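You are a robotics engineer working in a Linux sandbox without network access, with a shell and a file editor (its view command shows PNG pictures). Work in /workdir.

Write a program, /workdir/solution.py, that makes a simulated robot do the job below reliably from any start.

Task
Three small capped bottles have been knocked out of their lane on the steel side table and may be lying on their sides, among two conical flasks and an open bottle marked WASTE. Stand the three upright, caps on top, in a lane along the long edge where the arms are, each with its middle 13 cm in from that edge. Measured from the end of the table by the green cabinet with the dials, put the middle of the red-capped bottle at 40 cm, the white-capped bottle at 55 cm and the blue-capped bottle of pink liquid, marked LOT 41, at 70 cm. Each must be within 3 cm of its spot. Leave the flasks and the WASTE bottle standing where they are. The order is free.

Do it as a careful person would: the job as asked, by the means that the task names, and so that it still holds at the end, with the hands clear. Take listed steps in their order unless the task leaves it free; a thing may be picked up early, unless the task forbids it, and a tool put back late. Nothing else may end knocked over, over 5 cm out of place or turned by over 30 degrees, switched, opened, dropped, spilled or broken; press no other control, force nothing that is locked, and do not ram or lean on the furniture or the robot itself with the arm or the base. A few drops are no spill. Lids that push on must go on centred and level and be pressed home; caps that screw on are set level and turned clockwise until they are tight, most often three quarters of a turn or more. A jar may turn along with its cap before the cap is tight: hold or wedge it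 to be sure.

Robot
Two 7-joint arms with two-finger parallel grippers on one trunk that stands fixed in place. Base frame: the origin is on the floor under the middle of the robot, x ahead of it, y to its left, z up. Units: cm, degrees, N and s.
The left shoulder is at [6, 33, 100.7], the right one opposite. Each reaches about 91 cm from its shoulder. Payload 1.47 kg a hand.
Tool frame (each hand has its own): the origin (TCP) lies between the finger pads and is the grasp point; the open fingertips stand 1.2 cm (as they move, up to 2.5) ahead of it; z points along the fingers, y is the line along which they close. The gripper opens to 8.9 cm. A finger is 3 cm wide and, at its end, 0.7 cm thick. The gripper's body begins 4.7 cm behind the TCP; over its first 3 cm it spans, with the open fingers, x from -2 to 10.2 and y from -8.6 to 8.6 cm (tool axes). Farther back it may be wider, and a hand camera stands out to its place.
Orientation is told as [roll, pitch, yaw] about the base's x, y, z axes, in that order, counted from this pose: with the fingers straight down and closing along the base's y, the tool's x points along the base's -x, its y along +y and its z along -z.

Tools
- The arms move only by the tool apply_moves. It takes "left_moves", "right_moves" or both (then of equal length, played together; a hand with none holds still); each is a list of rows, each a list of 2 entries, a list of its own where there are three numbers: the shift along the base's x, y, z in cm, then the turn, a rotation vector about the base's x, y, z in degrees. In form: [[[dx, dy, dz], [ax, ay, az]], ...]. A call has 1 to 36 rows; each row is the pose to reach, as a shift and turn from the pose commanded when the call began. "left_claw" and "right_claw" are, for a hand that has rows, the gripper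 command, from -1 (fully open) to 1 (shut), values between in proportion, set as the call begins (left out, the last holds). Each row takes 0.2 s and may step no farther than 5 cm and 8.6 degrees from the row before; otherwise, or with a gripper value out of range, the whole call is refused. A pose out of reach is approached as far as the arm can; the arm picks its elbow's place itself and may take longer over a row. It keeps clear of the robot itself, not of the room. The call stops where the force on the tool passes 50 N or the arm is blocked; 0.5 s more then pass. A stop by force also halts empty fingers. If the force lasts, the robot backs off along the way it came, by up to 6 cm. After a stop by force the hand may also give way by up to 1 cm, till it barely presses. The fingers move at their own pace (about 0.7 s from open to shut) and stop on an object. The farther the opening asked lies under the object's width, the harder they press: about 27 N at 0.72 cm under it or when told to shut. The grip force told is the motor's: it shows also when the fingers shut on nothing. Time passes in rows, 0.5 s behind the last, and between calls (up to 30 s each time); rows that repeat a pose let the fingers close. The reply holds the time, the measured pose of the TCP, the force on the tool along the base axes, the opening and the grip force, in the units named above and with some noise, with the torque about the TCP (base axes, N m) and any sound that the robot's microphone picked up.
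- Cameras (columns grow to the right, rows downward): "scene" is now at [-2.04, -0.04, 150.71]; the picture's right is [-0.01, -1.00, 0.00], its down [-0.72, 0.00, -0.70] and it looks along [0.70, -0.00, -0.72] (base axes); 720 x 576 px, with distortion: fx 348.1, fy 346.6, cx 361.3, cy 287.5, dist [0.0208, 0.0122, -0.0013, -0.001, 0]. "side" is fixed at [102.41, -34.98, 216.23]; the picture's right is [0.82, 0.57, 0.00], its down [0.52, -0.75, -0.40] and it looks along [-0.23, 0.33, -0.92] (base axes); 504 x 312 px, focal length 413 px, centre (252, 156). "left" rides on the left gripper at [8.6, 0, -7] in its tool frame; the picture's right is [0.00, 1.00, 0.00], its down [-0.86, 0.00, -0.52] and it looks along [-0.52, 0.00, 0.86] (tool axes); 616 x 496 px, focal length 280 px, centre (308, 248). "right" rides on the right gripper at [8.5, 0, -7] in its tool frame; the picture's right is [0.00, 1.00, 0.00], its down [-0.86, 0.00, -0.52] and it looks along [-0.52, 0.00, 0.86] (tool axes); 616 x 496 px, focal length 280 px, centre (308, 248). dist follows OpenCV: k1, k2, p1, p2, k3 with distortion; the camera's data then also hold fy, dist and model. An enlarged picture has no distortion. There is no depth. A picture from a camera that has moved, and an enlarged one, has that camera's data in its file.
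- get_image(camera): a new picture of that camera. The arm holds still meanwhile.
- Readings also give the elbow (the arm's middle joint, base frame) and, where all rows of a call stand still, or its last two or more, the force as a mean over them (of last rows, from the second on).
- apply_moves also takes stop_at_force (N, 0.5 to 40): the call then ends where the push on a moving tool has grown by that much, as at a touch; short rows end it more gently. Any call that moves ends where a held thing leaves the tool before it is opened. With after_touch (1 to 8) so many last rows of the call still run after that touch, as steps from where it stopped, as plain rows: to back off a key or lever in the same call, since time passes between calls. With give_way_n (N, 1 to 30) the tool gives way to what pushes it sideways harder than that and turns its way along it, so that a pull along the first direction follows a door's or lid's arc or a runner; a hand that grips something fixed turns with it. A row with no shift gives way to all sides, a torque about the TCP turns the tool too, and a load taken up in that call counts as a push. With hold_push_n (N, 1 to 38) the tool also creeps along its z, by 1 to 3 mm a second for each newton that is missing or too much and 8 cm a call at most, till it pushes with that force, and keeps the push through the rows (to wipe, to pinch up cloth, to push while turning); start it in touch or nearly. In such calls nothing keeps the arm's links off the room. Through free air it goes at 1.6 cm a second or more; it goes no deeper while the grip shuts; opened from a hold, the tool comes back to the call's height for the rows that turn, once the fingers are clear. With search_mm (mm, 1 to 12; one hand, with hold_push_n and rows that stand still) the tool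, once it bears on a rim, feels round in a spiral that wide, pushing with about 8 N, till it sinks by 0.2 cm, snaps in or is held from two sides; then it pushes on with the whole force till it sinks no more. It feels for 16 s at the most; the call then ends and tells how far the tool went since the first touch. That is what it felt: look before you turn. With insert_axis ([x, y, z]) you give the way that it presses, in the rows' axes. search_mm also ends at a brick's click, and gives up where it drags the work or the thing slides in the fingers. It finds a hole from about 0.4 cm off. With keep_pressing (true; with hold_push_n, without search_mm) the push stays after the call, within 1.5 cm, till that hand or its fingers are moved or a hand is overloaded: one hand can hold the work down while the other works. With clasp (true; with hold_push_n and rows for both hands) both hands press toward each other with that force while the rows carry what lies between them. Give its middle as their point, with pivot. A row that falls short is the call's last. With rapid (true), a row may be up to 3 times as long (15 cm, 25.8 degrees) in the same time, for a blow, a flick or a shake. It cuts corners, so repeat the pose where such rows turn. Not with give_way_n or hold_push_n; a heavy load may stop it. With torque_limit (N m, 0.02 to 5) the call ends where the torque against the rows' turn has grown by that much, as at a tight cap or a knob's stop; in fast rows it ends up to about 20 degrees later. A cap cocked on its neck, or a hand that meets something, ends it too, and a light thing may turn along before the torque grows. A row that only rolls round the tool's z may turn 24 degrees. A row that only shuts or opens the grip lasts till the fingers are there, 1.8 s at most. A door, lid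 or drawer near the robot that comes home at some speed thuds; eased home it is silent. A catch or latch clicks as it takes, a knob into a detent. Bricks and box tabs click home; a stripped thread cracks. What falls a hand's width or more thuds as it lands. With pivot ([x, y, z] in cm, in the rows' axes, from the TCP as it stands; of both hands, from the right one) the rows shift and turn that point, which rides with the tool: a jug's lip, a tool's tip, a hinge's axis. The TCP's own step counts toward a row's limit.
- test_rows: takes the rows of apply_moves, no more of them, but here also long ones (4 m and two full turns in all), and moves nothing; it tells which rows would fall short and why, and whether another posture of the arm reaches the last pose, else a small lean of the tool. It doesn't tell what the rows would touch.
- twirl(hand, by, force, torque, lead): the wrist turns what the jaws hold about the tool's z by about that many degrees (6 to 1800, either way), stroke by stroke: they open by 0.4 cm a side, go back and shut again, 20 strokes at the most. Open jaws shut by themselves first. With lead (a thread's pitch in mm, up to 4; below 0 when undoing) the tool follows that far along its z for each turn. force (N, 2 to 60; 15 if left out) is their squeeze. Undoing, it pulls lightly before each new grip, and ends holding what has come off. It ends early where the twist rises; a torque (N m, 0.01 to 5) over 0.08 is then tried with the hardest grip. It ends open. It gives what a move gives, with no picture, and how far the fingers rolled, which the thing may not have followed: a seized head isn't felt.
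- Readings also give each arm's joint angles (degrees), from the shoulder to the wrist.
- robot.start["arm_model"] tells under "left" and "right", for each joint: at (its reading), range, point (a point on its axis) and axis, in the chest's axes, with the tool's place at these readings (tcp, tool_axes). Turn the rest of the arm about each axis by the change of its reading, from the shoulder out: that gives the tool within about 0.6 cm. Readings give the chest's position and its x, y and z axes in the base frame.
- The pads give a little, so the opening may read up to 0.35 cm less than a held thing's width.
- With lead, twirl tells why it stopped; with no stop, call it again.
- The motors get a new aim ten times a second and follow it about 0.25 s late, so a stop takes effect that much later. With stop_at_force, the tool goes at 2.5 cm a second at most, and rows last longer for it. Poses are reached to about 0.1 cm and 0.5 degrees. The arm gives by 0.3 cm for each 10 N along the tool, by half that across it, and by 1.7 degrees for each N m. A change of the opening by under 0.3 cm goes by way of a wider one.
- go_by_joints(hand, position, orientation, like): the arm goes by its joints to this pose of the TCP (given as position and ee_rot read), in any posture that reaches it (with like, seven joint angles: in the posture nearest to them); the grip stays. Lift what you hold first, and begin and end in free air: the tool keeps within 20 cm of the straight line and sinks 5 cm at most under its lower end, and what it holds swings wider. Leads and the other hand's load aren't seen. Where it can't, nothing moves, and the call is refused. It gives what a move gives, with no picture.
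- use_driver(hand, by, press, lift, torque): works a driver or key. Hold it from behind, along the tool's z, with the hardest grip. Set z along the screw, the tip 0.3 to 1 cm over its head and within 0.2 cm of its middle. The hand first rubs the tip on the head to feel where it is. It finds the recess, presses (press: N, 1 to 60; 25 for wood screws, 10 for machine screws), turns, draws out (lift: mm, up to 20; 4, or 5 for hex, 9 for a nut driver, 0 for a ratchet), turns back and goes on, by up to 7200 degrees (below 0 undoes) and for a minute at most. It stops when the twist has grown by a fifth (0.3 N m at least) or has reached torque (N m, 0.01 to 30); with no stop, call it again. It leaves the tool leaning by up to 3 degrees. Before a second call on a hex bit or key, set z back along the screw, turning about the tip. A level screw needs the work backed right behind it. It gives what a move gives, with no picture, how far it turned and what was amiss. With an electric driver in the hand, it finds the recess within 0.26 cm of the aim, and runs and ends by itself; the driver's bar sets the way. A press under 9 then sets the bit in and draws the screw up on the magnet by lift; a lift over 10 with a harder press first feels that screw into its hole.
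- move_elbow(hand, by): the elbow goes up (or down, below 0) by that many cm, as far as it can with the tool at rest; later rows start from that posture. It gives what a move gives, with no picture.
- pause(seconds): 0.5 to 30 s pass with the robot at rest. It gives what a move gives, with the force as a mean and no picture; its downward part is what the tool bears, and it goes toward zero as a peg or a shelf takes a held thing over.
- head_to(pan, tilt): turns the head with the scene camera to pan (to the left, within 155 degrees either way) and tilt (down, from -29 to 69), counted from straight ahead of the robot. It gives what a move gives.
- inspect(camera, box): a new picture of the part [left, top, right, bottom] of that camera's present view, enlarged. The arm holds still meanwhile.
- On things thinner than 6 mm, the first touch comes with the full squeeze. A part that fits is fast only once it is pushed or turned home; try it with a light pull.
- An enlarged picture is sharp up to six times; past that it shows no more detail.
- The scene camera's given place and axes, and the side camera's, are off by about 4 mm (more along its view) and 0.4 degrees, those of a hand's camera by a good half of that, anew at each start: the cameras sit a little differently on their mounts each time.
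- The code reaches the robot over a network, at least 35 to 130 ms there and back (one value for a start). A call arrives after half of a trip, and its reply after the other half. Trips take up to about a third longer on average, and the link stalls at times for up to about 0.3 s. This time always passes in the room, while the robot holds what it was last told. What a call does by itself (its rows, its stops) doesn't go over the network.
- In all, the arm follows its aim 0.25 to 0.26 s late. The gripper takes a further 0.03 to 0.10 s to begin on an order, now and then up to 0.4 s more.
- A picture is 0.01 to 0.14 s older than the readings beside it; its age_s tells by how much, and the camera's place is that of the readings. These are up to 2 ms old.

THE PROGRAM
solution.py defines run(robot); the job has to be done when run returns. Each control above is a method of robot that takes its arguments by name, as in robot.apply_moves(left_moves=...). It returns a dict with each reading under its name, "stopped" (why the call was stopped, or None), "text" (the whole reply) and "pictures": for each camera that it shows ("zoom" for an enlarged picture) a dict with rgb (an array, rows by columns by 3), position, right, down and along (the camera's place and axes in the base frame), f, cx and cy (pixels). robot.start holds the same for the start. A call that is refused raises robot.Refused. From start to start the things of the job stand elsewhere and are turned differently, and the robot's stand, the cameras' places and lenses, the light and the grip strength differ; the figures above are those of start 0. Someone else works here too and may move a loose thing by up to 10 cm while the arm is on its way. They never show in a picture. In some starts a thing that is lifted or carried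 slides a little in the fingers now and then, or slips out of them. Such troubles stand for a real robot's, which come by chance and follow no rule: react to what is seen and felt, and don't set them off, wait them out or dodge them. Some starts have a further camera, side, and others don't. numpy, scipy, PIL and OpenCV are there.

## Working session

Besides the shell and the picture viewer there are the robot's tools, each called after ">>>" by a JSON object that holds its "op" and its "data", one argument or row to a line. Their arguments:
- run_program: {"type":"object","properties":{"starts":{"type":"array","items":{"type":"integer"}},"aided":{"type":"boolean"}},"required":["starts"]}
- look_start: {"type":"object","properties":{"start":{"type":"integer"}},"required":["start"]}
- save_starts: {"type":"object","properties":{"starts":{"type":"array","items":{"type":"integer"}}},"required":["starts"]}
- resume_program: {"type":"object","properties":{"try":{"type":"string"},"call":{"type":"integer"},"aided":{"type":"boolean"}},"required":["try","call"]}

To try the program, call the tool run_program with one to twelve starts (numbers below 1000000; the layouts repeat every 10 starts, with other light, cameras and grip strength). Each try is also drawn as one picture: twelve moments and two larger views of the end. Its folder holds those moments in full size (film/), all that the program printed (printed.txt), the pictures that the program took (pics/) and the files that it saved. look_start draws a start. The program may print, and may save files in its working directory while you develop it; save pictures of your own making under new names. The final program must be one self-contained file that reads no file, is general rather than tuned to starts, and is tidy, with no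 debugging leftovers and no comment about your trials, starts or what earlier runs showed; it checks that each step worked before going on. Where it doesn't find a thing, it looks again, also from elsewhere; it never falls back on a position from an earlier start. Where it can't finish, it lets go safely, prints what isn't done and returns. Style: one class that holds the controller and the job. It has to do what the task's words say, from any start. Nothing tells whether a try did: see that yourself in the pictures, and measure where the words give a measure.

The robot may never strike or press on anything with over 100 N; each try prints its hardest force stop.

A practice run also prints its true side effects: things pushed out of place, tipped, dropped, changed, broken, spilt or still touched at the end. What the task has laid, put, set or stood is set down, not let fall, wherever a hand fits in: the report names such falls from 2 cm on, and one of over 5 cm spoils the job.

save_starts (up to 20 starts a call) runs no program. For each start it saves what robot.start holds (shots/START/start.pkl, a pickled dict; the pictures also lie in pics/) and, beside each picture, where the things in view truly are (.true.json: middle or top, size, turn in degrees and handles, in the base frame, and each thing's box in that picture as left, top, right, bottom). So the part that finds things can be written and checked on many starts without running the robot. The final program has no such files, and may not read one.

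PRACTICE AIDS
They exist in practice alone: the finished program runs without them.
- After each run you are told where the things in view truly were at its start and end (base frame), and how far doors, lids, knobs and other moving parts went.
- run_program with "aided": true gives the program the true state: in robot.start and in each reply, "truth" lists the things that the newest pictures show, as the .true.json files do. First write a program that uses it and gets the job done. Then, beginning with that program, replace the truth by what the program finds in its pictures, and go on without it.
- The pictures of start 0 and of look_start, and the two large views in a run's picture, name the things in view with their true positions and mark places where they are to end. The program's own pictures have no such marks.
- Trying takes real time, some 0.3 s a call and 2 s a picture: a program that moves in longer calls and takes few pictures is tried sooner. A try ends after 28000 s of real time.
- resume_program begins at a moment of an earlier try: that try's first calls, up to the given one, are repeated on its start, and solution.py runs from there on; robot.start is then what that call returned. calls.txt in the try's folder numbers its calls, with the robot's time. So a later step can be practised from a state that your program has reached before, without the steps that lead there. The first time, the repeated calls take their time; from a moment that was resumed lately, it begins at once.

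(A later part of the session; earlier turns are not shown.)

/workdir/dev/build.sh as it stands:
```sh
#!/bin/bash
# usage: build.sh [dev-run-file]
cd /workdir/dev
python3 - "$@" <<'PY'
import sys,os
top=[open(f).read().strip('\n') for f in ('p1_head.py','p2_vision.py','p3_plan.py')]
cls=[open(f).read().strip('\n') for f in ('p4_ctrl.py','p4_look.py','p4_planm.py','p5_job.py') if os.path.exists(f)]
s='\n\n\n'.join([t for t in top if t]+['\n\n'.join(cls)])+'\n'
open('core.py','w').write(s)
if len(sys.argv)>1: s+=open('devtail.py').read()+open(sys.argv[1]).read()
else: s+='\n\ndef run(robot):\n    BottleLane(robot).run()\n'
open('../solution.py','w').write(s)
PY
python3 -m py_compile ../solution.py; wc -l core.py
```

```bash
cd /workdir/dev && ./build.sh && sed -n 1,420p ../solution.py
```

```text
971 core.py
"""Stand three capped bottles upright in a lane on the steel side table.

The table and the things on it are found by matching their outlines in the head and hand cameras.
Each bottle is gripped at a lean, turned upright just above the table and set down by touch.
Units are cm, degrees and N. Poses are 4 x 4 matrices in the base frame, paths are arrays of them.
"""

import itertools
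from collections import namedtuple
from functools import partial

import cv2
import numpy as np
from scipy.ndimage import gaussian_filter1d
from scipy.optimize import least_squares
from scipy.spatial.transform import Rotation

# The job: distance of each spot from the cabinet end, and of the lane from the near edge.
SPOTS = {"red": 40.0, "white": 55.0, "blue": 70.0}
LANE_INSET = 13.0
SPOT_TOLERANCE = 2.2
ON_TABLE = ["red", "blue", "waste", "white", "flask", "flask"]      # the most distinct first
MOST_MOVES = 20

# Sizes of the table top, and profiles (height, radius) of the things on it.
TABLE_LENGTH, TABLE_WIDTH, TABLE_THICKNESS = 110.0, 73.0, 4.0
TABLE_BEVEL = 0.25      # its rounded edges show this far under the top
SMALL_BOTTLE = [(0, 2.6), (0.4, 2.8), (7.9, 2.8), (9.3, 1.7), (9.7, 1.95), (11.6, 1.95)]
PROFILES = {
    "red": np.array(SMALL_BOTTLE),
    "blue": np.array(SMALL_BOTTLE),
    "white": np.array([(0, 2.9), (0.4, 3.1), (9.2, 3.1), (10.8, 1.7), (11.25, 1.95), (13.15, 1.95)]),
    "waste": np.array([(0, 3.4), (0.4, 3.6), (12.3, 3.6), (14.4, 1.7), (16.3, 1.6)]),
    "flask": np.array([(0, 3.4), (0.8, 4.2), (11.0, 1.6), (14.5, 1.7)]),
}
# Circles that show on them: height, radius, and the angles of view (see `outline`) at which they show.
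SMALL_RINGS = [(0.1, 2.7, -180, 90), (8.0, 2.8, 90, 130), (9.7, 1.95, -90, 90), (11.6, 1.95, -90, 180)]
RINGS = {
    "red": SMALL_RINGS,
    "blue": SMALL_RINGS,
    "white": [(0.1, 3.0, -180, 90), (9.3, 3.1, 90, 130), (11.25, 1.95, -90, 90), (13.15, 1.95, -90, 180)],
    "waste": [(0.1, 3.5, -180, 90), (12.4, 3.6, 90, 135), (14.5, 1.8, -180, 180)],
    "flask": [(0.2, 3.0, -180, 180), (14.5, 1.8, -180, 180)],
}
CAP_COLOURS = {"red": (0.3, 0), "white": (-0.15, -0.15), "blue": (0, 0.3)}      # worth of red and blue on the cap
CLEAR_SCORES = {"table": 0.2, "red": 0.48, "blue": 0.48, "white": 0.26, "waste": 0.24, "flask": 0.17}
# How far the cameras may sit off their given places (cm) and axes (degrees).
MOUNT_SPREADS = {"scene": [0.4] * 6, "left": [0.22] * 6, "right": [0.22] * 6}
BLURS = 2.0 ** np.arange(0, 4.1, 0.5)       # of the edge fields, in pixels

# The arms.
SIDES = {"left": 1, "right": -1}
OTHER_HAND = {"left": "right", "right": "left"}
UPPER_ARM, FOREARM, HAND_LENGTH, WRIST_OFFSET = 29.8, 35.1, 24.7, 7.6
UPPER_ARM_CRANK, FOREARM_CRANK = 10.2, 12.75
EASY_REACH, FULL_REACH = 61.0, 64.3     # from the shoulder to the wrist
FULL_OPENING = 8.9
TOOL_AT_ZERO = np.diag([-1.0, 1.0, -1.0])
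# Balls (x, y, z, radius in tool axes) that cover a hand, its fingers aside.
HAND_BALLS = np.array(
    [(0, y, -6.0, 1.5) for y in (-7.2, 7.2)]
    + [(0, y, -7.0, 2.8) for y in (-3, 0, 3)]
    + [(0, y, -11.0, 3.5) for y in (-2, 2)]
    + [(0, 0, -15, 4.5), (0, 0, -20, 4.8), (0, 0, -27, 6.0)]
    + [(8.8, 0, -7.8, 2.1), (5.5, 0, -10.3, 1.3), (-4.0, 0, -10, 2.5)]
)

# Grips: lean of the hand toward the cap, side of the hand camera (1: by the cap), cost.
GRIPS = [(25, 1, 0), (15, 1, 1), (35, 1, 1), (45, 1, 2), (45, -1, 3),
         (0, 1, 2), (0, -1, 2), (25, -1, 2), (-12, 1, 3), (-12, -1, 3), (-25, 1, 4), (-25, -1, 4)]
TIP_CLEARANCE = 0.45    # of the fingertips over the table
CARRY_HEIGHT = 1.2      # of the bottle's lowest point over the table
APPROACH = 10.0         # straight way in and out along the fingers
SAFE_HEIGHT = 25.0      # of the TCP over the table, clear of everything on it
WANTED_ROOM = 3.0       # clearance beyond which a way is no better
LEAST_ROOMS = (0.4, -0.2, -0.8)     # under zero, the hand may brush a neighbour: the last resort
STUCK_COST = 300.0      # of a bottle that no single move brings to its spot
DETOUR_COST = 5.0       # of putting a bottle down on the way
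EASY_COST = 35.0        # of a job for which no detour is worth looking for

# Where the hands wait and look from (ahead, aside, over the shoulder, turned inward by, dipped by),
# and the head's pan and tilt.
OUTLOOKS = [(46, 31, 15, 38, 20, 0, 42), (56, 31, 22, 58, 35, -10, 42), (44, 27, 11, 15, 15, 10, 38)]

UP = np.array([0.0, 0.0, 1.0])

Thing = namedtuple("Thing", "name foot axis")       # foot: middle of its bottom; axis: toward its top
View = namedtuple("View", "camera eye axes lens focal edges colours")
Grasp = namedtuple("Grasp", "cost hand lean camera twist opening pose")
Plan = namedtuple("Plan", "cost grasp target path")     # path: of the tool, from the lift to just over the target


# ---------------------------------------------------------------- geometry

def dot(a, b):
    return np.einsum("...i,...i", a, b)


def unit(v):
    return v / np.sqrt(dot(v, v) + 1e-18)[..., None]


def heading(degrees):
    """Level unit vector(s) of the given azimuth."""
    angle = np.radians(degrees)
    return np.stack([np.cos(angle), np.sin(angle), np.zeros_like(angle)], axis=-1)


def angle_about(axis, a, b):
    """Signed angle from a to b round the axis."""
    return np.degrees(np.arctan2(dot(np.cross(a, b), axis), dot(a, b) - dot(a, axis) * dot(b, axis)))


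def turn(vector):
    return Rotation.from_rotvec(vector, degrees=True).as_matrix()


def turn_vector(matrix):
    return Rotation.from_matrix(matrix).as_rotvec(degrees=True)


def swing(a, b):
    """Rotation vector of the shortest turn from direction a to direction b."""
    return unit(np.cross(a, b)) * np.degrees(np.arccos(np.clip(a @ b, -1, 1)))


def make_pose(rotation, position):
    shape = np.broadcast_shapes(np.shape(rotation)[:-2], np.shape(position)[:-1])
    pose = np.tile(np.eye(4), shape + (1, 1))
    pose[..., :3, :3], pose[..., :3, 3] = rotation, position
    return pose


def frame(origin, z, toward_x):
    x = unit(toward_x - z * (toward_x @ z))
    return make_pose(np.column_stack([x, np.cross(z, x), z]), origin)


def shifted(pose, shift):
    return make_pose(pose[..., :3, :3], pose[..., :3, 3] + shift)


def transform(pose, points):
    return points @ np.swapaxes(pose[..., :3, :3], -1, -2) + pose[..., None, :3, 3]


def resample(poses, step, turn_step=7.5):
    """The way through the poses, without the first, in rows no longer than the given steps."""
    rows = []
    for a, b in zip(poses[:-1], poses[1:]):
        shift, vector = b[:3, 3] - a[:3, 3], turn_vector(b[:3, :3] @ a[:3, :3].T)
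        count = int(max(np.linalg.norm(shift) / step, np.linalg.norm(vector) / turn_step)) + 1
        share = np.arange(1, count + 1)[:, None] / count
        rows.append(make_pose(turn(share * vector) @ a[:3, :3], a[:3, 3] + share * shift))
    return np.concatenate(rows)


def grid(*axes):
    return np.stack(np.meshgrid(*axes, indexing="ij"), axis=-1).reshape(-1, len(axes)).astype(float)


def height_of(name):
    return PROFILES[name][-1, 0]


def radius_of(name):
    return PROFILES[name][:, 1].max()


def middle_of(thing):
    return thing.foot + thing.axis * height_of(thing.name) / 2


def moved(thing, motion):
    return Thing(thing.name, motion[:3] @ (*thing.foot, 1), motion[:3, :3] @ thing.axis)


def is_upright(thing):
    return thing.axis[2] > 0.9


def distance_to(thing, points):
    """Distance of points from a thing's surface, below zero inside it."""
    profile = PROFILES[thing.name]
    offset = points - thing.foot
    along = offset @ thing.axis
    across = np.sqrt(np.maximum(dot(offset, offset) - along ** 2, 0))
    levels = np.linspace(0, profile[-1, 0], 18)
    beyond = across[..., None] - np.interp(levels, *profile.T)
    outside = np.hypot(np.maximum(beyond, 0), along[..., None] - levels).min(axis=-1)
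    inside = np.maximum(across - np.interp(along, *profile.T), np.maximum(-along, along - levels[-1]))
    return np.where(inside < 0, inside, outside)


def level_distance(a, b):
    return np.linalg.norm((a - b)[..., :2], axis=-1)


def is_near(a, b):
    return level_distance(middle_of(a), middle_of(b)) < 1.8 and a.axis @ b.axis > 0.98


def room_at(points, things):
    """Distance to the nearest thing from just over each point on the table."""
    return np.min([np.full(len(points), np.inf), *(distance_to(thing, points + 2.5 * UP) for thing in things)], axis=0)


# ---------------------------------------------------------------- seeing

def make_view(camera, picture):
    """A picture's projection, its edges (as doubled-angle vectors, at each blur) and its cap colours."""
    focal, rgb = picture["f"], picture["rgb"]
    inner = np.array([[focal, 0, picture["cx"] - 0.5], [0, picture.get("fy", focal), picture["cy"] - 0.5], [0, 0, 1]])
    if "dist" in picture:
        rgb = cv2.undistort(rgb, inner, np.array(picture["dist"], float))
    image = cv2.GaussianBlur(rgb.astype(np.float32), (0, 0), 0.8)
    gx, gy = cv2.Sobel(image, -1, 1, 0) / 8, cv2.Sobel(image, -1, 0, 1) / 8
    energy = (gx * gx + gy * gy).mean(axis=2)
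    unrest = cv2.GaussianBlur(np.sqrt(energy), (0, 0), 4)
    field = np.dstack([(gy * gy - gx * gx).mean(axis=2), -2 * (gx * gy).mean(axis=2)])
    field /= (energy + 1.5 ** 2 + (1.2 * unrest) ** 2)[..., None]
    edges = [cv2.GaussianBlur(field, (0, 0), blur) * float(np.hypot(1, blur / 2.5)) for blur in BLURS]

    red, green, blue = np.moveaxis(image, -1, 0)
    tints = np.dstack([(red - np.maximum(green, blue)) / (red + 15),
                       np.minimum(blue - red, 2 * (blue - green)) / (blue + 15)])
    colours = np.clip((tints - 0.3) / 0.2, 0, 1)
    axes = np.array([picture["right"], picture["down"], picture["along"]])
    return View(camera, np.array(picture["position"]), axes, inner @ axes, focal, edges, colours)


def remounted(view, errors):
    """The view, corrected for its camera's mount error (a shift and a turn in the camera's axes)."""
    shift, vector = errors[view.camera].reshape(2, 3) @ view.axes
    return view._replace(eye=view.eye + shift, lens=view.lens @ turn(vector))


def pixels_of(rays):
    return rays[..., :2] / np.maximum(rays[..., 2:], 0.01)


def sample(image, rays):
    """Values of an image along rays (homogeneous pixels); zero outside the picture."""
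    return cv2.remap(image, np.ascontiguousarray(pixels_of(rays), np.float32), None, cv2.INTER_LINEAR)


def edge_support(view, rays, tangents, blur):
    """How well the picture's edges, blurred by about `blur` cm, run along the tangents at the rays."""
    pixels = blur * view.focal / max(rays[..., 2].mean(), 1)
    field = sample(view.edges[np.abs(np.log(BLURS / pixels)).argmin()], rays)
    x, y = (tangents[..., k] * rays[..., 2] - rays[..., k] * tangents[..., 2] for k in (0, 1))
    return np.minimum((field[..., 0] * (x * x - y * y) + field[..., 1] * 2 * x * y) / (x * x + y * y + 1e-9), 0.6)


def outline(name, across, along):
    """Points, tangents and visibility of a thing's outline, in its frame, for eyes at (across, 0, along).

    A point on a circle shows if the eye's angle over the outward direction there is in the circle's range.
    """
    levels, radii = PROFILES[name].T
    counts = (np.diff(levels) / 1.2 + 0.5).astype(int)
    pieces = [np.linspace(a, b, 2 * n + 1)[1::2] for a, b, n in zip(levels, levels[1:], counts)]
    height = np.tile(np.concatenate(pieces), 2)
    slope = np.tile(np.repeat(np.diff(radii) / np.diff(levels), counts), 2)
    radius = np.interp(height, levels, radii)
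    cos = np.clip((radius + slope * (along - height)) / across, -1, 1)
    sin = np.sqrt(1 - cos ** 2) * np.repeat([1, -1], counts.sum())
    sides = (radius * cos, radius * sin, height, slope * cos, slope * sin, 1, np.abs(cos) < 0.8)

    height, radius, lowest, highest = np.repeat(RINGS[name], 14, axis=0).T
    cos, sin, _ = heading((np.arange(len(height)) + 0.5) * 360 / 14).T
    angle = np.degrees(np.arctan2(along - height, across * cos - radius))
    rings = (radius * cos, radius * sin, height, -sin, cos, 0, (lowest <= angle) & (angle <= highest))
    both = np.concatenate([np.stack(np.broadcast_arrays(*part), axis=-1) for part in (sides, rings)], axis=1)
    return both[..., :3], both[..., 3:6], both[..., 6]


def likeness(view, name, places, blur):
    """How much the view looks like the thing at each place (a row of middle and axis)."""
    _, foot, axis = thing_at(name, places)
    toward_eye = view.eye - foot
    along = dot(toward_eye, axis)[:, None]
    outward = unit(toward_eye - along * axis)
    points, tangents, shown = outline(name, np.maximum(dot(toward_eye, outward), 0.01)[:, None], along)
    lens = np.stack([outward, np.cross(axis, outward), axis], axis=1) @ view.lens.T
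    origin = -toward_eye[:, None] @ view.lens.T
    score = dot(edge_support(view, origin + points @ lens, tangents @ lens, blur), shown) / (shown.sum(axis=1) + 1)
    if name in SPOTS:
        cap = 1.2 * heading(np.arange(0, 360, 60.0)) + UP * (height_of(name) - 0.9)
        score += sample(view.colours, origin + cap @ lens).mean(axis=1) @ CAP_COLOURS[name]
    return score


def thing_at(name, place):
    axis = unit(place[..., 3:])
    return Thing(name, place[..., :3] - axis * height_of(name) / 2, axis)


def climb(score, guesses, steps, scales):
    """Improve each guess by ever shorter steps. `score` takes rows of trials and the steps' scale."""
    moves = grid(*[(0, -1, 1)] * steps.shape[-2]) @ steps
    for scale in scales:
        trials = guesses[:, None] + moves * scale
        scores = score(trials.reshape(-1, trials.shape[2]), scale).reshape(len(trials), -1)
        guesses = trials[np.arange(len(trials)), scores.argmax(axis=1)]
    return guesses, scores.max(axis=1)


def best_of(score, trials, apart, count):
    """The best trials, no two of them within `apart` in all their figures."""
    scores = np.concatenate([score(part) for part in np.array_split(trials, len(trials) // 1500 + 1)])
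    left, chosen = trials[np.argsort(-scores)[:100 * count]], []
    while len(left) and len(chosen) < count:
        chosen.append(left[0])
        left = left[(np.abs(left - left[0]) > apart).any(axis=1)]
    return np.array(chosen)


def table_frame(place):
    """Frame(s) of the table from x, y, z and azimuth of its near corner by the cabinet."""
    return make_pose(turn(place[..., 3:] * UP), place[..., :3])


def table_edges(view, frames):
    """Rays to points along the table's edges, and the edges' tangents there."""
    inward, along, down = np.diag([TABLE_WIDTH, TABLE_LENGTH, -TABLE_THICKNESS])
    starts = np.array([np.zeros(3), down, inward, np.zeros(3), along])[:, None] - TABLE_BEVEL * UP
    runs = np.array([along, along, along, inward, inward])[:, None]
    points = starts + runs * np.linspace(0.03, 0.97, 20)[:, None]
    tangents = np.broadcast_to(unit(runs), points.shape)
    lens = np.swapaxes(view.lens @ frames[..., :3, :3], -1, -2)
    corner = (frames[..., None, :3, 3] - view.eye) @ view.lens.T
    return corner + points.reshape(-1, 3) @ lens, tangents.reshape(-1, 3) @ lens


def find_table(views):
    """The table's place and how well its edges show there."""
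    def score(places, scale=2.0):
        frames, blur = table_frame(places), max(scale / 2, 0.7)
        return np.mean([edge_support(view, *table_edges(view, frames), blur) for view in views], axis=(0, 2))

    trials = grid(range(30, 76, 2), range(-86, -25, 2), range(76, 96, 2), range(-14, 15, 2))
    places, scores = climb(score, best_of(score, trials, 2.5, 40), np.eye(4), (1.5, 1, 1, 0.6, 0.4, 0.25))
    return places[scores.argmax()], scores.max()


def adjust_cameras(views, place):
    """The table's frame and the cameras' mount errors that together best explain the table's edges."""
    def unpack(figures):
        errors = figures[4:].reshape(-1, 6) * list(MOUNT_SPREADS.values())
        return table_frame(place + figures[:4]), dict(zip(MOUNT_SPREADS, errors))

    def edges(figures):
        table, errors = unpack(figures)
        return np.array([table_edges(remounted(view, errors), table) for view in views]).swapaxes(0, 1)

    def misfits(figures, normals, found, weights):
        return np.append(weights * dot(pixels_of(edges(figures)[0]) - found, normals), figures[4:])

    figures = np.zeros(4 + 6 * len(MOUNT_SPREADS))
    for reach in (1.5, 1.0, 0.6):
        rays, tangents = edges(figures)
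        normals = unit(np.cross(rays, tangents) * (1, 1, 0))
        offsets = np.linspace(-reach, reach, 41)
        found, weights = [], []
        for view, ray, tangent, normal in zip(views, rays, tangents, normals):
            support = edge_support(view, ray + offsets[:, None, None] * view.focal * normal, tangent, 0.1)
            best = gaussian_filter1d(support, 1.0, axis=1).argmax(axis=0)
            found.append(pixels_of(ray + offsets[best, None] * view.focal * normal))
            weights.append(0.6 * (support[best, np.arange(len(best))] > 0.3))
        figures = least_squares(misfits, figures, loss="cauchy", args=(normals[..., :2], found, np.array(weights))).x
    return unpack(figures)


def best_match(views, name, trials, spacing, slides, pivot):
    """The best of the trial places, improved by shifts along `slides` and turns about `pivot`, and its score."""
    def score(places, _=None):
        return sum(likeness(view, name, places, 0.4 * spacing) for view in views)

    guesses = best_of(score, trials, np.repeat([1.3, 0.2], 3) * spacing, 30)
    steps = np.zeros((len(guesses), len(slides) + 1, 6))
    steps[:, :-1, :3], steps[:, -1, 3:] = slides, 0.2 * np.cross(pivot, guesses[:, 3:])
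    guesses, _ = climb(score, guesses, steps, spacing * np.array([0.5, 0.33, 0.2]))
    # The views never agree exactly, so each gets a last fit of its own.
    fine = spacing * np.array([0.3, 0.2, 0.13, 0.08])
    places, scores = zip(*(climb(partial(likeness, view, name), guesses, steps, fine) for view in views))
    best = np.mean(scores, axis=0).argmax()
    places, scores = np.array(places)[:, best], np.array(scores)[:, best]
    ranges = np.linalg.norm(places[:, :3] - [view.eye for view in views], axis=1)
    weights = (np.maximum(scores, 0.01) / np.hypot(ranges, 40)) ** 2
    return thing_at(name, np.average(places, axis=0, weights=weights)), scores.mean()


def find_resting(views, name, points, spacing):
    """Where a thing stands or lies, over one of the points on the table, and how well it shows there."""
    rests = [(*UP * height_of(name) / 2, *UP)]
    if name in SPOTS:
        rests += [(*UP * radius_of(name), *axis) for axis in heading(np.arange(0, 360, 10 * spacing))]
    trials = np.pad(points, ((0, 0), (0, 3)))[:, None] + rests
    return best_match(views, name, trials.reshape(-1, 6), spacing, np.eye(2, 3), UP)


def find_held(views, bottle, tool, lifted):
    """Where a bottle is between the pads, and how well it shows there. Once lifted, it may have sunk and swung."""
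    closing, grip = tool[:3, 1], tool[:3, 3]
    heights, angles = (np.arange(-4, 3.1, 0.25), np.arange(-70, 71, 5)) if lifted else ([0], [0])
    slides = grid(np.arange(-3.5, 3.6, 0.5), heights, angles)
    swings = turn(slides[:, 2:] * closing)
    shifts = slides[:, :2] @ [np.cross(closing, UP), UP]
    trials = np.hstack([grip + swings @ (middle_of(bottle) - grip) + shifts, swings @ bottle.axis])
    return best_match(views, bottle.name, trials, 1.0, np.eye(3), closing if lifted else UP)


# ---------------------------------------------------------------- ways of the hand

def arm_posture(shoulder, poses):
    """Joint angles, wrist point and forearm direction along a path, with the elbow up."""
    side = np.sign(shoulder[1])
    fingers = poses[:, :3, 2]
    wrist = behind = poses[:, :3, 3] - HAND_LENGTH * fingers
```

```bash
cd /workdir/dev && sed -n 420,1000p ../solution.py
```

```text
    wrist = behind = poses[:, :3, 3] - HAND_LENGTH * fingers
    for _ in range(6):
        reach = wrist - shoulder
        span = np.clip(np.linalg.norm(reach, axis=1), 10, UPPER_ARM + FOREARM - 0.01)
        outward, rise = unit(reach * (1, 1, 0)), np.arcsin(unit(reach)[:, 2])
        at_shoulder = np.arccos((span ** 2 + UPPER_ARM ** 2 - FOREARM ** 2) / (2 * span * UPPER_ARM))
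        at_wrist = np.arccos((span ** 2 + FOREARM ** 2 - UPPER_ARM ** 2) / (2 * span * FOREARM))
        slope = (rise - at_wrist - np.radians(FOREARM_CRANK))[:, None]
        forearm = outward * np.cos(slope) + UP * np.sin(slope)
        bend = unit(forearm - fingers * dot(forearm, fingers)[:, None])
        wrist = behind - WRIST_OFFSET * bend
    joints = np.column_stack([
        -side * np.degrees(np.arctan2(outward[:, 1], outward[:, 0])),
        90 - np.degrees(rise + at_shoulder) - UPPER_ARM_CRANK,
        np.zeros(len(poses)),
        np.degrees(at_shoulder + at_wrist) + UPPER_ARM_CRANK + FOREARM_CRANK,
        -side * angle_about(forearm, -UP, fingers),
        np.degrees(np.arccos(np.clip(dot(forearm, fingers), -1, 1))),
        -side * angle_about(fingers, bend, poses[:, :3, 0]),
    ])
    return np.unwrap(joints, period=360, axis=0), wrist, forearm


def penalty(value, free, limit, weight):
    """Zero up to `free`, growing to `weight` at `limit`, infinite beyond it."""
    share = (value - free) / (limit - free)
    return np.inf if share > 1 else weight * max(share, 0) ** 2


def fingertip_lead(opening):
    """How far the fingertips stand ahead of the TCP."""
    return np.interp(opening, [3.5, 5.6, 7.5, FULL_OPENING], [2.5, 2.25, 1.8, 1.2])


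def finger_balls(opening):
    lead, half = fingertip_lead(opening), opening / 2
    one = [(x, half + 0.35, lead - 0.4, 0.45) for x in (-1.1, 0, 1.1)]
    one += [(x, half + 0.75, lead - back, 0.85) for x in (-0.8, 0.8) for back in (1.6, 3.2)]
    one += [(0, half + 1.3, lead - 4.6, 1.3)]
    return np.vstack([one, np.array(one) * (1, -1, 1, 1)])


def bottle_balls(bottle, tool):
    """Balls (x, y, z, radius in tool axes) that cover a bottle."""
    radius, profile = radius_of(bottle.name), PROFILES[bottle.name]
    rim = np.column_stack([heading(np.arange(0, 360, 45.0)) * (radius - 0.6) + 0.6 * UP, np.full(8, 0.6)])
    core = [(0, 0, level, radius) for level in np.linspace(radius, profile[2, 0] - 0.5, 3)]
    balls = np.vstack([rim, core, [(0, 0, profile[-1, 0] - 1.2, 2.2)]])
    balls[:, :3] = transform(np.linalg.inv(tool) @ frame(bottle.foot, bottle.axis, tool[:3, 1]), balls[:, :3])
    return balls


def grasp_pose(bottle, lean, camera, twist):
    """The tool's pose on a bottle, turned about the vertical by `twist`; as deep as a lying bottle allows."""
    radius, sin, cos = radius_of(bottle.name), np.sin(np.radians(lean)), np.cos(np.radians(lean))
    fingers = -np.array([cos, 0, sin])
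    tip_drop = 1.4 * abs(sin) + fingertip_lead(2 * radius) * cos
    short_of_axis = max(0, (tip_drop + TIP_CLEARANCE - radius) / cos)
    toward_cap = height_of(bottle.name) / 2 - 5.0 if lean > 40 else -0.2
    middle = frame(middle_of(bottle), turn(twist * UP) @ bottle.axis, heading(twist) if is_upright(bottle) else UP)
    return middle @ frame(toward_cap * UP - short_of_axis * fingers, fingers, camera * UP)


def squared(bottle, tool):
    """The bottle once the closing pads have turned it square to them."""
    closing = tool[:3, 1]
    return thing_at(bottle.name, np.append(middle_of(bottle), bottle.axis - closing * (closing @ bottle.axis)))


def carry_motions(bottle, target, route, top):
    """Motions that take a bottle, step by step and low over the table, to just over the target.

    A route is (yaw, first, second, lift): the bottle's middle goes to `first`, turns on the way
    to `second` and goes on to the target, with its lowest point `lift` over the table top.
    """
    yaw, first, second, lift = route
    tilt = swing(bottle.axis, turn(-yaw * UP) @ target.axis)
    corners = np.array([middle_of(bottle), first, second, middle_of(target)]) * (1, 1, 0)
    counts = np.linalg.norm(np.diff(corners, axis=0), axis=1) / 1.8
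    counts[1] = max(counts[1], np.hypot(yaw, np.linalg.norm(tilt)) / 7.4)
    marks = np.concatenate([[0], np.cumsum(counts + 1e-3)])
    steps = np.linspace(min(0.6, marks[-1]), marks[-1], int(marks[-1]) + 2)
    share = np.interp(steps, marks, [0, 0, 1, 1])[:, None]
    rotations = turn(share * yaw * UP) @ turn(share * tilt)
    middles = np.column_stack([np.interp(steps, marks, column) for column in corners.T])
    rise = np.clip(np.abs(rotations[:, 2] @ bottle.axis), 0, 1)
    middles[:, 2] = top + lift + height_of(bottle.name) / 2 * rise + radius_of(bottle.name) * np.sqrt(1 - rise ** 2)
    motions = make_pose(rotations, middles - rotations @ middle_of(bottle))
    descent = np.linspace(0, lift - CARRY_HEIGHT, int(lift / 1.5) + 1)[:, None] * UP
    return np.concatenate([motions[:-1], shifted(motions[-1], -descent)])


class BottleLane:
    """Controls the robot and does the job."""

    def __init__(self, robot):
        self.robot = robot
        self.state = robot.start
        chest = make_pose(np.transpose(self.state["chest axes"]), self.state["chest position"])
        self.shoulders = {hand: transform(chest, np.array(arm["point"]))[0]
                          for hand, arm in self.state["arm_model"].items()}
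        self.table = None       # frame at the near corner by the cabinet: x inward, y along the edge
        self.outlook = self.head = None
        self.mount_errors = {camera: np.zeros(6) for camera in MOUNT_SPREADS}
        self.things = []
        self.failures = []      # (bottle, hand, lean, camera) of grasps that went wrong
        self.least_room = LEAST_ROOMS[0]

    @property
    def top(self):
        return self.table[2, 3]

    def things_but(self, name):
        return [thing for thing in self.things if thing.name != name]

    def bottle(self, name):
        return next((thing for thing in self.things if thing.name == name), None)

    def on_table(self, inset, from_end):
        return self.table[:3] @ (inset, from_end, 0, 1)

    def spot(self, name):
        return self.on_table(LANE_INSET, SPOTS[name])

    def is_done(self, name):
        bottle = self.bottle(name)
        return bool(bottle) and is_upright(bottle) and level_distance(bottle.foot, self.spot(name)) < SPOT_TOLERANCE

    def left_to_do(self):
        return tuple(name for name in SPOTS if self.bottle(name) and not self.is_done(name))

    # ------------------------------------------------------------ moving

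    def pose(self, hand):
        rotation = Rotation.from_euler("xyz", self.state[f"{hand}_ee_rot"], degrees=True).as_matrix()
        return make_pose(rotation @ TOOL_AT_ZERO, self.state[f"{hand}_position"])

    def rows(self, hand, path):
        now = self.pose(hand)
        return np.stack([path[:, :3, 3] - now[:3, 3], turn_vector(path[:, :3, :3] @ now[:3, :3].T)], axis=1)

    def is_at(self, hand, pose):
        shift, angle = np.linalg.norm(self.rows(hand, pose[None])[0], axis=1)
        return shift < 0.7 and angle < 4

    def move(self, hand, poses, step=3.5, **options):
        """Go through the poses, keeping the elbow up; True if the last one was reached."""
        path = resample([self.pose(hand), *poses], step)
        for part in np.array_split(path, (len(path) - 1) // 12 + 1):
            rows = self.rows(hand, resample([self.pose(hand), *part], 4.8, 8.4))
            self.state = self.robot.apply_moves(**{f"{hand}_moves": rows.tolist()}, **options)
            if self.state["stopped"] or not self.is_at(hand, part[-1]):
                return False
            self.keep_elbow_up(hand)
        return True

    def keep_elbow_up(self, hand):
        joints = arm_posture(self.shoulders[hand], self.pose(hand)[None])[0][0]
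        highest = self.shoulders[hand][2] + UPPER_ARM * np.cos(np.radians(joints[1] + UPPER_ARM_CRANK))
        sag = highest - self.state[f"{hand}_elbow"][2]
        if sag > 3:
            self.state = self.robot.move_elbow(hand=hand, by=float(sag))

    def can_follow(self, hand, path):
        path = path[np.unique(np.linspace(0, len(path) - 1, 36).round().astype(int))]
        return "fall short" not in self.robot.test_rows(**{f"{hand}_moves": self.rows(hand, path).tolist()})["text"]

    def travel(self, hand, pose):
        """Go through free air to a pose, ending with the elbow up."""
        angles = Rotation.from_matrix(pose[:3, :3] @ TOOL_AT_ZERO.T).as_euler("xyz", degrees=True)
        joints = arm_posture(self.shoulders[hand], pose[None])[0][0]
        try:
            self.state = self.robot.go_by_joints(hand=hand, position=pose[:3, 3].tolist(),
                                                 orientation=angles.tolist(), like=joints.tolist())
        except self.robot.Refused:
            return self.move(hand, [pose])
        return self.is_at(hand, pose)

    def set_opening(self, hand, opening):
        if abs(self.state[f"{hand}_width"] - opening) > 0.2:
            claw = float(np.clip(1 - 2 * opening / FULL_OPENING, -1, 1))
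            still = [[[0, 0, 0], [0, 0, 0]]] * 2
            self.state = self.robot.apply_moves(**{f"{hand}_moves": still, f"{hand}_claw": claw})

    def holds_something(self, hand):
        return self.state[f"{hand}_finger_force"] > 5 and self.state[f"{hand}_width"] > 1.5

    def holds_body(self, hand, name):
        return abs(self.state[f"{hand}_width"] + 0.15 - 2 * radius_of(name)) < 0.55

    def take_outlook(self, outlook):
        """Bring the hands beside the lane, where their cameras and the head's overlook the table."""
        ahead, aside, above, azimuth, dip, pan, tilt = outlook
        for hand, side in SIDES.items():
            fingers = heading(-side * azimuth) * np.cos(np.radians(dip)) - UP * np.sin(np.radians(dip))
            pose = frame((ahead, side * aside, self.shoulders[hand][2] + above), fingers, UP)
            if not self.is_at(hand, pose):
                self.travel(hand, pose)
        if outlook != self.outlook:
            self.state = self.robot.head_to(pan=pan, tilt=tilt)
            self.outlook, self.head = outlook, self.view("scene")

    def withdraw(self, hand, others):
        """Rise clear of the things on the table, first backing out along the fingers where there is room."""
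        def hindrances(way):
            path = resample(way[::-1], 1.5)
            return not self.can_follow(hand, path), np.isinf(self.way_cost(hand, path, opening, others))

        pose, opening = self.pose(hand), self.state[f"{hand}_width"]
        if pose[2, 3] > self.top + SAFE_HEIGHT - 1:
            return
        lifted = shifted(pose, 6 * UP)
        ways = self.way_in(hand, pose), [self.raised(hand, lifted), lifted, pose]
        for high, near, _ in sorted(ways, key=hindrances):
            if self.move(hand, [near], step=2.0) and self.move(hand, [high]):
                return

    # ------------------------------------------------------------ looking

    def view(self, camera, box=None):
        if box:
            picture = self.robot.inspect(camera=camera, box=box)["pictures"]["zoom"]
        else:
            picture = self.robot.get_image(camera=camera)["pictures"][camera]
        return remounted(make_view(camera, picture), self.mount_errors)

    def views_of(self, points):
        """Views from the head, enlarged to the part that holds the points, and from both hands."""
        rays = (points - self.head.eye) @ self.head.lens.T
        pixels = np.clip(rays[:, :2] / rays[:, 2:], 0, self.head.colours.shape[1::-1]).astype(int)
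        box = pixels.min(axis=0).tolist() + pixels.max(axis=0).tolist()
        return [self.view("scene", box), *map(self.view, SIDES)]

    def table_points(self, spacing, things):
        """A grid of points on the table top that the things leave free."""
        points = transform(self.table, grid(np.arange(3, TABLE_WIDTH - 2, spacing),
                                            np.arange(3, TABLE_LENGTH - 2, spacing), [0]))
        return points[room_at(points, things) > 1.2]

    def locate_table(self):
        views = [make_view(camera, self.robot.start["pictures"][camera]) for camera in MOUNT_SPREADS]
        for outlook in OUTLOOKS:
            self.take_outlook(outlook)
            views += [self.head, *map(self.view, SIDES)]
            place, score = find_table(views)
            if score > CLEAR_SCORES["table"]:
                self.table, self.mount_errors = adjust_cameras(views, place)
                return True
        return False

    def survey(self):
        """Find everything on the table afresh, adding views from other outlooks till all of it shows."""
        views = []
        for outlook, demand in zip(OUTLOOKS, (1, 0.9, 0.75)):
            self.take_outlook(outlook)
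            views += self.views_of(self.table_points(4, []))
            self.things = []
            for name in ON_TABLE:
                thing, score = find_resting(views, name, self.table_points(1.5, self.things), 1.5)
                if score > demand * CLEAR_SCORES[name]:
                    self.things.append(thing)
            if len(self.things) == len(ON_TABLE):
                return

    def look_closely(self, hand, bottle):
        """With the hand before a bottle, note what was moved meanwhile; the bottle, if it is still there."""
        views = self.views_of(self.table_points(4, []))
        for thing in self.things_but(bottle.name):
            points = self.table_points(1.5, [other for other in self.things if other is not thing])
            points = points[level_distance(points, middle_of(thing)) < 12]
            seen, score = find_resting(views, thing.name, points, 1.5)
            if score > 0.9 * CLEAR_SCORES[thing.name] and not is_near(seen, thing):
                self.things.append(seen)
        around = grid(*[np.arange(-6, 6.1, 0.75)] * 2, [self.top]) + middle_of(bottle) * (1, 1, 0)
        seen, score = find_resting([self.view(hand)], bottle.name, around, 0.75)
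        return seen if score > 0.7 * CLEAR_SCORES[bottle.name] and is_near(seen, bottle) else None

    def look_in_hand(self, hand, expected, lifted):
        """The held bottle as the cameras show it, or as expected where they don't show it clearly."""
        views = self.views_of(middle_of(expected) + grid(*[(-12, 12)] * 3))
        seen, score = find_held(views, expected, self.pose(hand), lifted)
        return seen if score > 0.55 * CLEAR_SCORES[expected.name] else expected

    # ------------------------------------------------------------ planning

    def way_in(self, hand, pose):
        """From the safe height, within easy reach, down to a pose, the last stretch along the fingers."""
        near = shifted(pose, -APPROACH * pose[:3, 2])
        return np.array([self.raised(hand, near), near, pose])

    def raised(self, hand, pose):
        high = shifted(pose, UP * max(self.top + SAFE_HEIGHT - pose[2, 3], 0))
        reach = arm_posture(self.shoulders[hand], high[None])[1][0] - self.shoulders[hand]
        excess = np.linalg.norm(reach[:2]) - np.sqrt(max(EASY_REACH ** 2 - reach[2] ** 2, 0))
        return shifted(high, -max(excess, 0) * unit(reach * (1, 1, 0)))

    def way_cost(self, hand, path, opening, others, load=None):
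        """Cost of a path of the tool for cramped room and awkward joints; infinite if it can't be gone."""
        shoulder = self.shoulders[hand]
        joints, wrist, forearm = arm_posture(shoulder, path)
        cost = (penalty(np.linalg.norm(wrist - shoulder, axis=1).max(), EASY_REACH, FULL_REACH, 4)
                + penalty(joints[:, 3].max(), 145, 165, 4)
                + penalty(np.abs(joints[:, 4]).max(), 135, 170, 6)
                + penalty(joints[:, 5].min(), 28, 8, 8)
                + penalty(joints[:, 5].max(), 120, 150, 4)
                + penalty(np.abs(joints[:, 6]).max(), 150, 173, 8))
        if np.isinf(cost):
            return cost
        balls = np.vstack([HAND_BALLS, finger_balls(opening)])
        arm = wrist[:, None] - np.arange(0, 33, 8)[:, None] * forearm[:, None]
        points = np.concatenate([arm, transform(path, balls[:, :3])], axis=1)
        radii = np.concatenate([np.full(arm.shape[1], 6.5), balls[:, 3]])

        bulky = arm.shape[1] + len(HAND_BALLS)
        inset, from_end, above = np.moveaxis(transform(np.linalg.inv(self.table), points[:, :bulky]), -1, 0)
        to_table = np.hypot(np.minimum(inset, 0), np.maximum(above, 0))
        cost += penalty((np.minimum(to_table, from_end + 5) - radii[:bulky]).min(), 2.5, 0.6, 4)
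        to_other_hand = np.linalg.norm(points - self.state[f"{OTHER_HAND[hand]}_position"], axis=-1)
        cost += penalty((to_other_hand - radii).min(), 13, 8, 4)

        room = np.full(len(path), WANTED_ROOM)
        for thing in others:
            room = np.minimum(room, (distance_to(thing, points) - radii).min(axis=1))
            if load is not None:
                gaps = (distance_to(thing, transform(path, load[:, :3])) - load[:, 3]).min(axis=1)
                leaving = np.logical_and.accumulate(gaps >= np.maximum.accumulate(gaps) - 0.15)
                room = np.minimum(room, np.where(leaving, WANTED_ROOM, gaps))
        return cost + (np.inf if room.min() < self.least_room else 2 * (WANTED_ROOM - room.min()) ** 2)

    def entry_cost(self, hand, pose, opening, others):
        return self.way_cost(hand, resample(self.way_in(hand, pose)[[0, 0, 1, 2]], 1.5), opening, others)

    def grasps_of(self, bottle):
        """The possible grasps of a bottle, cheapest first."""
        others = self.things_but(bottle.name)
        twists = range(0, 360, 15) if is_upright(bottle) else (0, -5, 5, -10, 10)
        openings = (FULL_OPENING, 2 * radius_of(bottle.name) + 1.2)
        found = []
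        for hand, (lean, camera, cost), twist, opening in itertools.product(SIDES, GRIPS, twists, openings):
            if is_upright(bottle) and lean <= 0:
                continue
            pose = grasp_pose(bottle, lean, camera, twist)
            cost += 2 * (opening < FULL_OPENING) + (0 if is_upright(bottle) else 0.03 * twist ** 2)
            cost += 4 * self.failures.count((bottle.name, hand, lean, camera))
            cost += self.entry_cost(hand, pose, opening, others)
            found.append(Grasp(cost, hand, lean, camera, twist, opening, pose))
        return sorted(grasp for grasp in found if np.isfinite(grasp.cost))

    def routes(self, bottle, target, yaw):
        """Routes from a bottle's place to the target with their costs, cheapest first."""
        start, end = middle_of(bottle) * (1, 1, 0), middle_of(target) * (1, 1, 0)
        inward, along = self.table[:3, 0], self.table[:3, 1]
        level = start - inward * max((start - end) @ inward, 0)
        firsts = [start, start - 3 * inward, start - 6 * inward, level, level - 5 * inward, end,
                  level - 6 * along, level + 6 * along, start - 6 * bottle.axis * (1, 1, 0)]
        pairs = [(a, b) for a in firsts for b in (a, end, end - 6 * inward)]
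        pairs = np.unique(np.round(pairs, 2), axis=0)
        found = []
        for (first, second), extra in itertools.product(pairs, (0, 7.5, 16.5)):
            legs = np.linalg.norm(np.diff([start, first, second, end], axis=0), axis=1)
            inset = min((point - self.table[:3, 3]) @ inward for point in (first, second))
            cost = legs @ (0.08, 0.05, 0.08) + penalty(inset, LANE_INSET, 5.5, 4) + 3 * extra
            found.append((cost, (yaw, first, second, CARRY_HEIGHT + extra)))
        return sorted(found, key=lambda pair: pair[0])

    def endings(self, bottle, target, grasps):
        """The grasps and yaws with which a bottle can be put at the target, with their costs, cheapest first."""
        others = self.things_but(bottle.name)
        found = []
        for grasp in grasps:
            held = squared(bottle, grasp.pose)
            needed = angle_about(UP, held.axis, target.axis) % 360 - np.array([0, 360])
            for yaw in range(-195, 196, 15) if is_upright(target) else needed[np.abs(needed) < 210]:
                rotation = turn(yaw * UP) @ turn(swing(held.axis, turn(-yaw * UP) @ target.axis))
                pose = make_pose(rotation, target.foot - rotation @ held.foot) @ grasp.pose
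                cost = grasp.cost + abs(yaw) / 120 + self.entry_cost(grasp.hand, pose, grasp.opening, others)
                if np.isfinite(cost):
                    found.append((cost, grasp, yaw))
        return sorted(found, key=lambda ending: ending[0])

    def plan_move(self, bottle, target, grasps):
        """The cheapest way to bring a bottle to the target in one of the grasps, or None."""
        others = self.things_but(bottle.name)
        best = Plan(np.inf, None, None, None)
        for base, grasp, yaw in self.endings(bottle, target, grasps[:16])[:24]:
            held = squared(bottle, grasp.pose)
            load = bottle_balls(held, grasp.pose)
            for route_cost, route in self.routes(bottle, target, yaw):
                if base + route_cost >= best.cost - 0.5:
                    break
                path = carry_motions(held, target, route, self.top) @ grasp.pose
                cost = base + route_cost + self.way_cost(grasp.hand, path, 2 * radius_of(bottle.name), others, load)
                if cost < best.cost:
                    best = Plan(cost, grasp, target, path)
        return best if best.grasp else None

    def target_of(self, name):
        """The bottle on its spot, or as little beside it as the things around allow."""
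        shifts = grid(*[np.arange(-1.2, 1.3, 0.6)] * 2, [0])
        room = np.minimum(room_at(self.spot(name) + shifts, self.things_but(name)), radius_of(name) + 2)
        return Thing(name, self.spot(name) + shifts[np.argmax(room - 0.3 * np.linalg.norm(shifts, axis=1))], UP)

    def direct_move(self, bottle):
        return self.plan_move(bottle, self.target_of(bottle.name), self.grasps_of(bottle))

    def moves_aside(self, bottle, grasps):
        """Moves to places with room around them, off the others' spots, cheapest first."""
        name = bottle.name
        taken = self.things_but(name) + [Thing(other, self.spot(other), UP) for other in SPOTS if other != name]

        def worth(points):
            trouble = 0.15 * level_distance(points, middle_of(bottle)) + 0.5 * points[:, 0]
            return np.minimum(room_at(points, taken), 11) - trouble

        points = best_of(worth, transform(self.table, grid(range(12, 25, 3), range(19, 92, 3), [0])), 8, 3)
        places = [Thing(name, point, UP) for point in points]
        if bottle.axis[2] < 0.995:
            places += [thing_at(name, np.append(point + radius_of(name) * UP, axis))
                       for point in points for axis in heading(np.arange(0, 360, 60))]
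        plans = filter(None, (self.plan_move(bottle, place, grasps) for place in places))
        return sorted(plans, key=lambda plan: plan.cost)

    def cost_after(self, plan, known):
        """Cost of a move and of all that is left to do after it."""
        before, self.things = self.things, self.things_but(plan.target.name) + [plan.target]
        cost = plan.cost + self.best_order(known)[0]
        self.things = before
        return cost

    def best_order(self, known):
        """Cost of bringing the bottles straight to their spots in the best order, and its first move."""
        names = self.left_to_do()
        if names not in known:
            known[names] = STUCK_COST * len(names), None
            for name in names:
                plan = self.direct_move(self.bottle(name))
                if plan and (cost := self.cost_after(plan, known)) < known[names][0]:
                    known[names] = cost, plan
        return known[names]

    def detours(self):
        """Moves that put a bottle down on the way, to take it anew or to make room; stuck bottles first."""
        bottles = filter(None, map(self.bottle, SPOTS))
        for bottle in sorted(bottles, key=lambda bottle: (self.is_done(bottle.name), bool(self.direct_move(bottle)))):
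            yield from self.moves_aside(bottle, self.grasps_of(bottle))[:8]

    def next_move(self):
        """The first move of the cheapest way to finish, with as much room as can be had; None if there is none."""
        for least_room in LEAST_ROOMS:
            self.least_room = least_room
            cost, best = self.best_order({})
            detours = self.detours()
            while cost > EASY_COST and (plan := next(detours, None)):
                if (total := DETOUR_COST + self.cost_after(plan, {})) < cost:
                    cost, best = total, plan
            if cost < STUCK_COST:
                break
        self.least_room -= 0.3      # the next look will differ a little from the last
        return best

    # ------------------------------------------------------------ the job

    def approach(self, plan):
        """Go before the bottle and fit the plan to a closer look; None if it no longer holds."""
        grasp, hand, name = plan.grasp, plan.grasp.hand, plan.target.name
        high, near, _ = self.way_in(hand, grasp.pose)
        if not (self.travel(hand, high) and self.move(hand, [near])):
            return None
        bottle = self.look_closely(hand, self.bottle(name))
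        if bottle is None:
            return None
        pose = grasp_pose(bottle, grasp.lean, grasp.camera, grasp.twist)
        cost = self.entry_cost(hand, pose, grasp.opening, self.things_but(name))
        return self.plan_move(bottle, plan.target, [grasp._replace(cost=cost, pose=pose)])

    def carried(self, plan):
        """Where the bottle is if it sits in the hand as planned."""
        at_target = shifted(plan.path[-1], -CARRY_HEIGHT * UP)
        return moved(plan.target, self.pose(plan.grasp.hand) @ np.linalg.inv(at_target))

    def grip(self, plan):
        """Go in gently and shut the fingers; True if they hold the bottle as planned."""
        hand = plan.grasp.hand
        way = resample(self.way_in(hand, plan.grasp.pose)[[1, 1, 2]], 2.0)
        if not self.can_follow(hand, np.concatenate([way, plan.path])):
            return False
        self.set_opening(hand, plan.grasp.opening)
        if not self.move(hand, way, stop_at_force=8):
            return False
        self.set_opening(hand, 0)
        bottle = self.carried(plan)
        return self.holds_body(hand, bottle.name) and is_near(bottle, self.look_in_hand(hand, bottle, lifted=False))

    def deliver(self, plan):
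        """Carry the bottle to just over its target; True if it is seen there.

        After a slide in the fingers the way is planned anew: to the target, or else to a place to put it down.
        """
        hand, target = plan.grasp.hand, plan.target
        for _ in range(4):
            self.move(hand, plan.path)
            if not self.holds_something(hand):
                break
            bottle = self.look_in_hand(hand, self.carried(plan), lifted=True)
            shift, tilt = plan.target.foot + CARRY_HEIGHT * UP - bottle.foot, swing(bottle.axis, plan.target.axis)
            if np.linalg.norm(shift * (1, 1, 0.5)) < 0.8 and np.linalg.norm(tilt) < 5:
                return plan.target is target
            grasps = [plan.grasp._replace(cost=0, pose=self.pose(hand))]
            plan = self.plan_move(bottle, plan.target, grasps) or next(iter(self.moves_aside(bottle, grasps)), None)
            if plan is None:
                break
        return False

    def let_go(self, plan):
        """Lower what the hand holds till it touches down, release it and get clear."""
        hand = plan.grasp.hand
        if self.holds_something(hand):
            pose = self.pose(hand)
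            self.move(hand, [shifted(pose, (self.top + 1.5 - pose[2, 3]) * UP)], step=0.3, stop_at_force=4)
            self.set_opening(hand, plan.grasp.opening)
        self.withdraw(hand, self.things_but(plan.target.name))
        self.set_opening(hand, FULL_OPENING)

    def carry_out(self, plan):
        try:
            fitted = self.approach(plan)
            if not (fitted and self.grip(fitted) and self.deliver(fitted)):
                self.failures.append((plan.target.name, plan.grasp.hand, plan.grasp.lean, plan.grasp.camera))
        finally:
            self.let_go(plan)

    def stand_bottles(self):
        """Move one bottle at a time, looking at the whole table before and after."""
        self.survey()
        for _ in range(MOST_MOVES):
            plan = self.next_move()
            if plan is None:
                return
            self.carry_out(plan)
            self.survey()

    def run(self):
        try:
            if self.locate_table():
                self.stand_bottles()
            else:
                print("The table wasn't found.")
        except self.robot.Refused as refusal:
            print(f"The robot refused a call: {refusal}")
        for name in SPOTS:
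            if not self.is_done(name):
                print(f"Not done: the {name}-capped bottle isn't seen standing on its spot.")


def run(robot):
    BottleLane(robot).run()
```

```bash
cd /workdir/dev && cp -r /workdir/dev/bak2 /tmp/bak2_copy 2>/dev/null; mkdir -p bak3 && cp p*.py bak3/ && python3 - <<'E'
s=open('p4_ctrl.py').read()
old="""        for high, near, _ in sorted(ways, key=hindrances):
"""
new="""        for high, near, _ in 2 * sorted(ways, key=hindrances):
"""
assert old in s
open('p4_ctrl.py','w').write(s.replace(old,new))
E
./build.sh
cd /workdir
python3 - <<'E'
import ast,re
src=open('solution.py').read()
t=ast.parse(src)
names=set()
for n in t.body:
    if isinstance(n,ast.FunctionDef): names.add(n.name)
    if isinstance(n,ast.Assign):
        for x in ast.walk(n.targets[0]):
            if isinstance(x,ast.Name): names.add(x.id)
    if isinstance(n,(ast.Import,ast.ImportFrom)):
        for a in n.names: names.add(a.asname or a.name)
    if isinstance(n,ast.ClassDef):
        for m in n.body:
            if isinstance(m,ast.FunctionDef): names.add(m.name)
for n in sorted(names):
    c=len(re.findall(r'\b'+n+r'\b',src))
    if c<2: print('unused',n)
print('max len',max(map(len,src.splitlines())))
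print([w for w in ('open(','pickle','truth','debug','TODO','imwrite','save') if w in src])
E
python3 -m pyflakes solution.py 2>&1 | head; ls runs/018_start730123; cat dev/ev.sh
```

```text
971 core.py
unused __init__
max len 119
[]
python3.13: No module named pyflakes
calls.txt
film
film.png
g000_table.pkl
g001_survey.pkl
g002_near.pkl
g003_grip.pkl
g004_survey.pkl
g005_near.pkl
g006_grip.pkl
g007_held.pkl
g008_survey.pkl
g009_near.pkl
g010_grip.pkl
g011_held.pkl
g012_survey.pkl
g013_near.pkl
g014_grip.pkl
g015_held.pkl
g016_survey.pkl
log.txt
pics
printed.txt
solution.py
start.pkl
#!/bin/bash
for r in /workdir/runs/$1*; do echo "== $(basename $r) $(grep -c PLAN $r/log.txt) plans, costs $(grep PLAN $r/log.txt | sed -E 's/PLAN (.)[^(]*(.) ([0-9.]+) \(.(.)[a-z]*., (-?[0-9]+), (-?1).*/\1\2\3(\4\5,\6)/' | tr '\n' ' ') touches $(grep -c TOUCH $r/log.txt) heads $(grep -c head_ $r/log.txt) elbows $(grep -c move_ $r/log.txt)"; grep -h "EVENT\|REFUSED\|fall short" $r/log.txt | cut -c1-250; grep '!!' $r/log.txt | grep -v '!! TOUCH$' | cut -c1-330; cat $r/printed.txt; done
```

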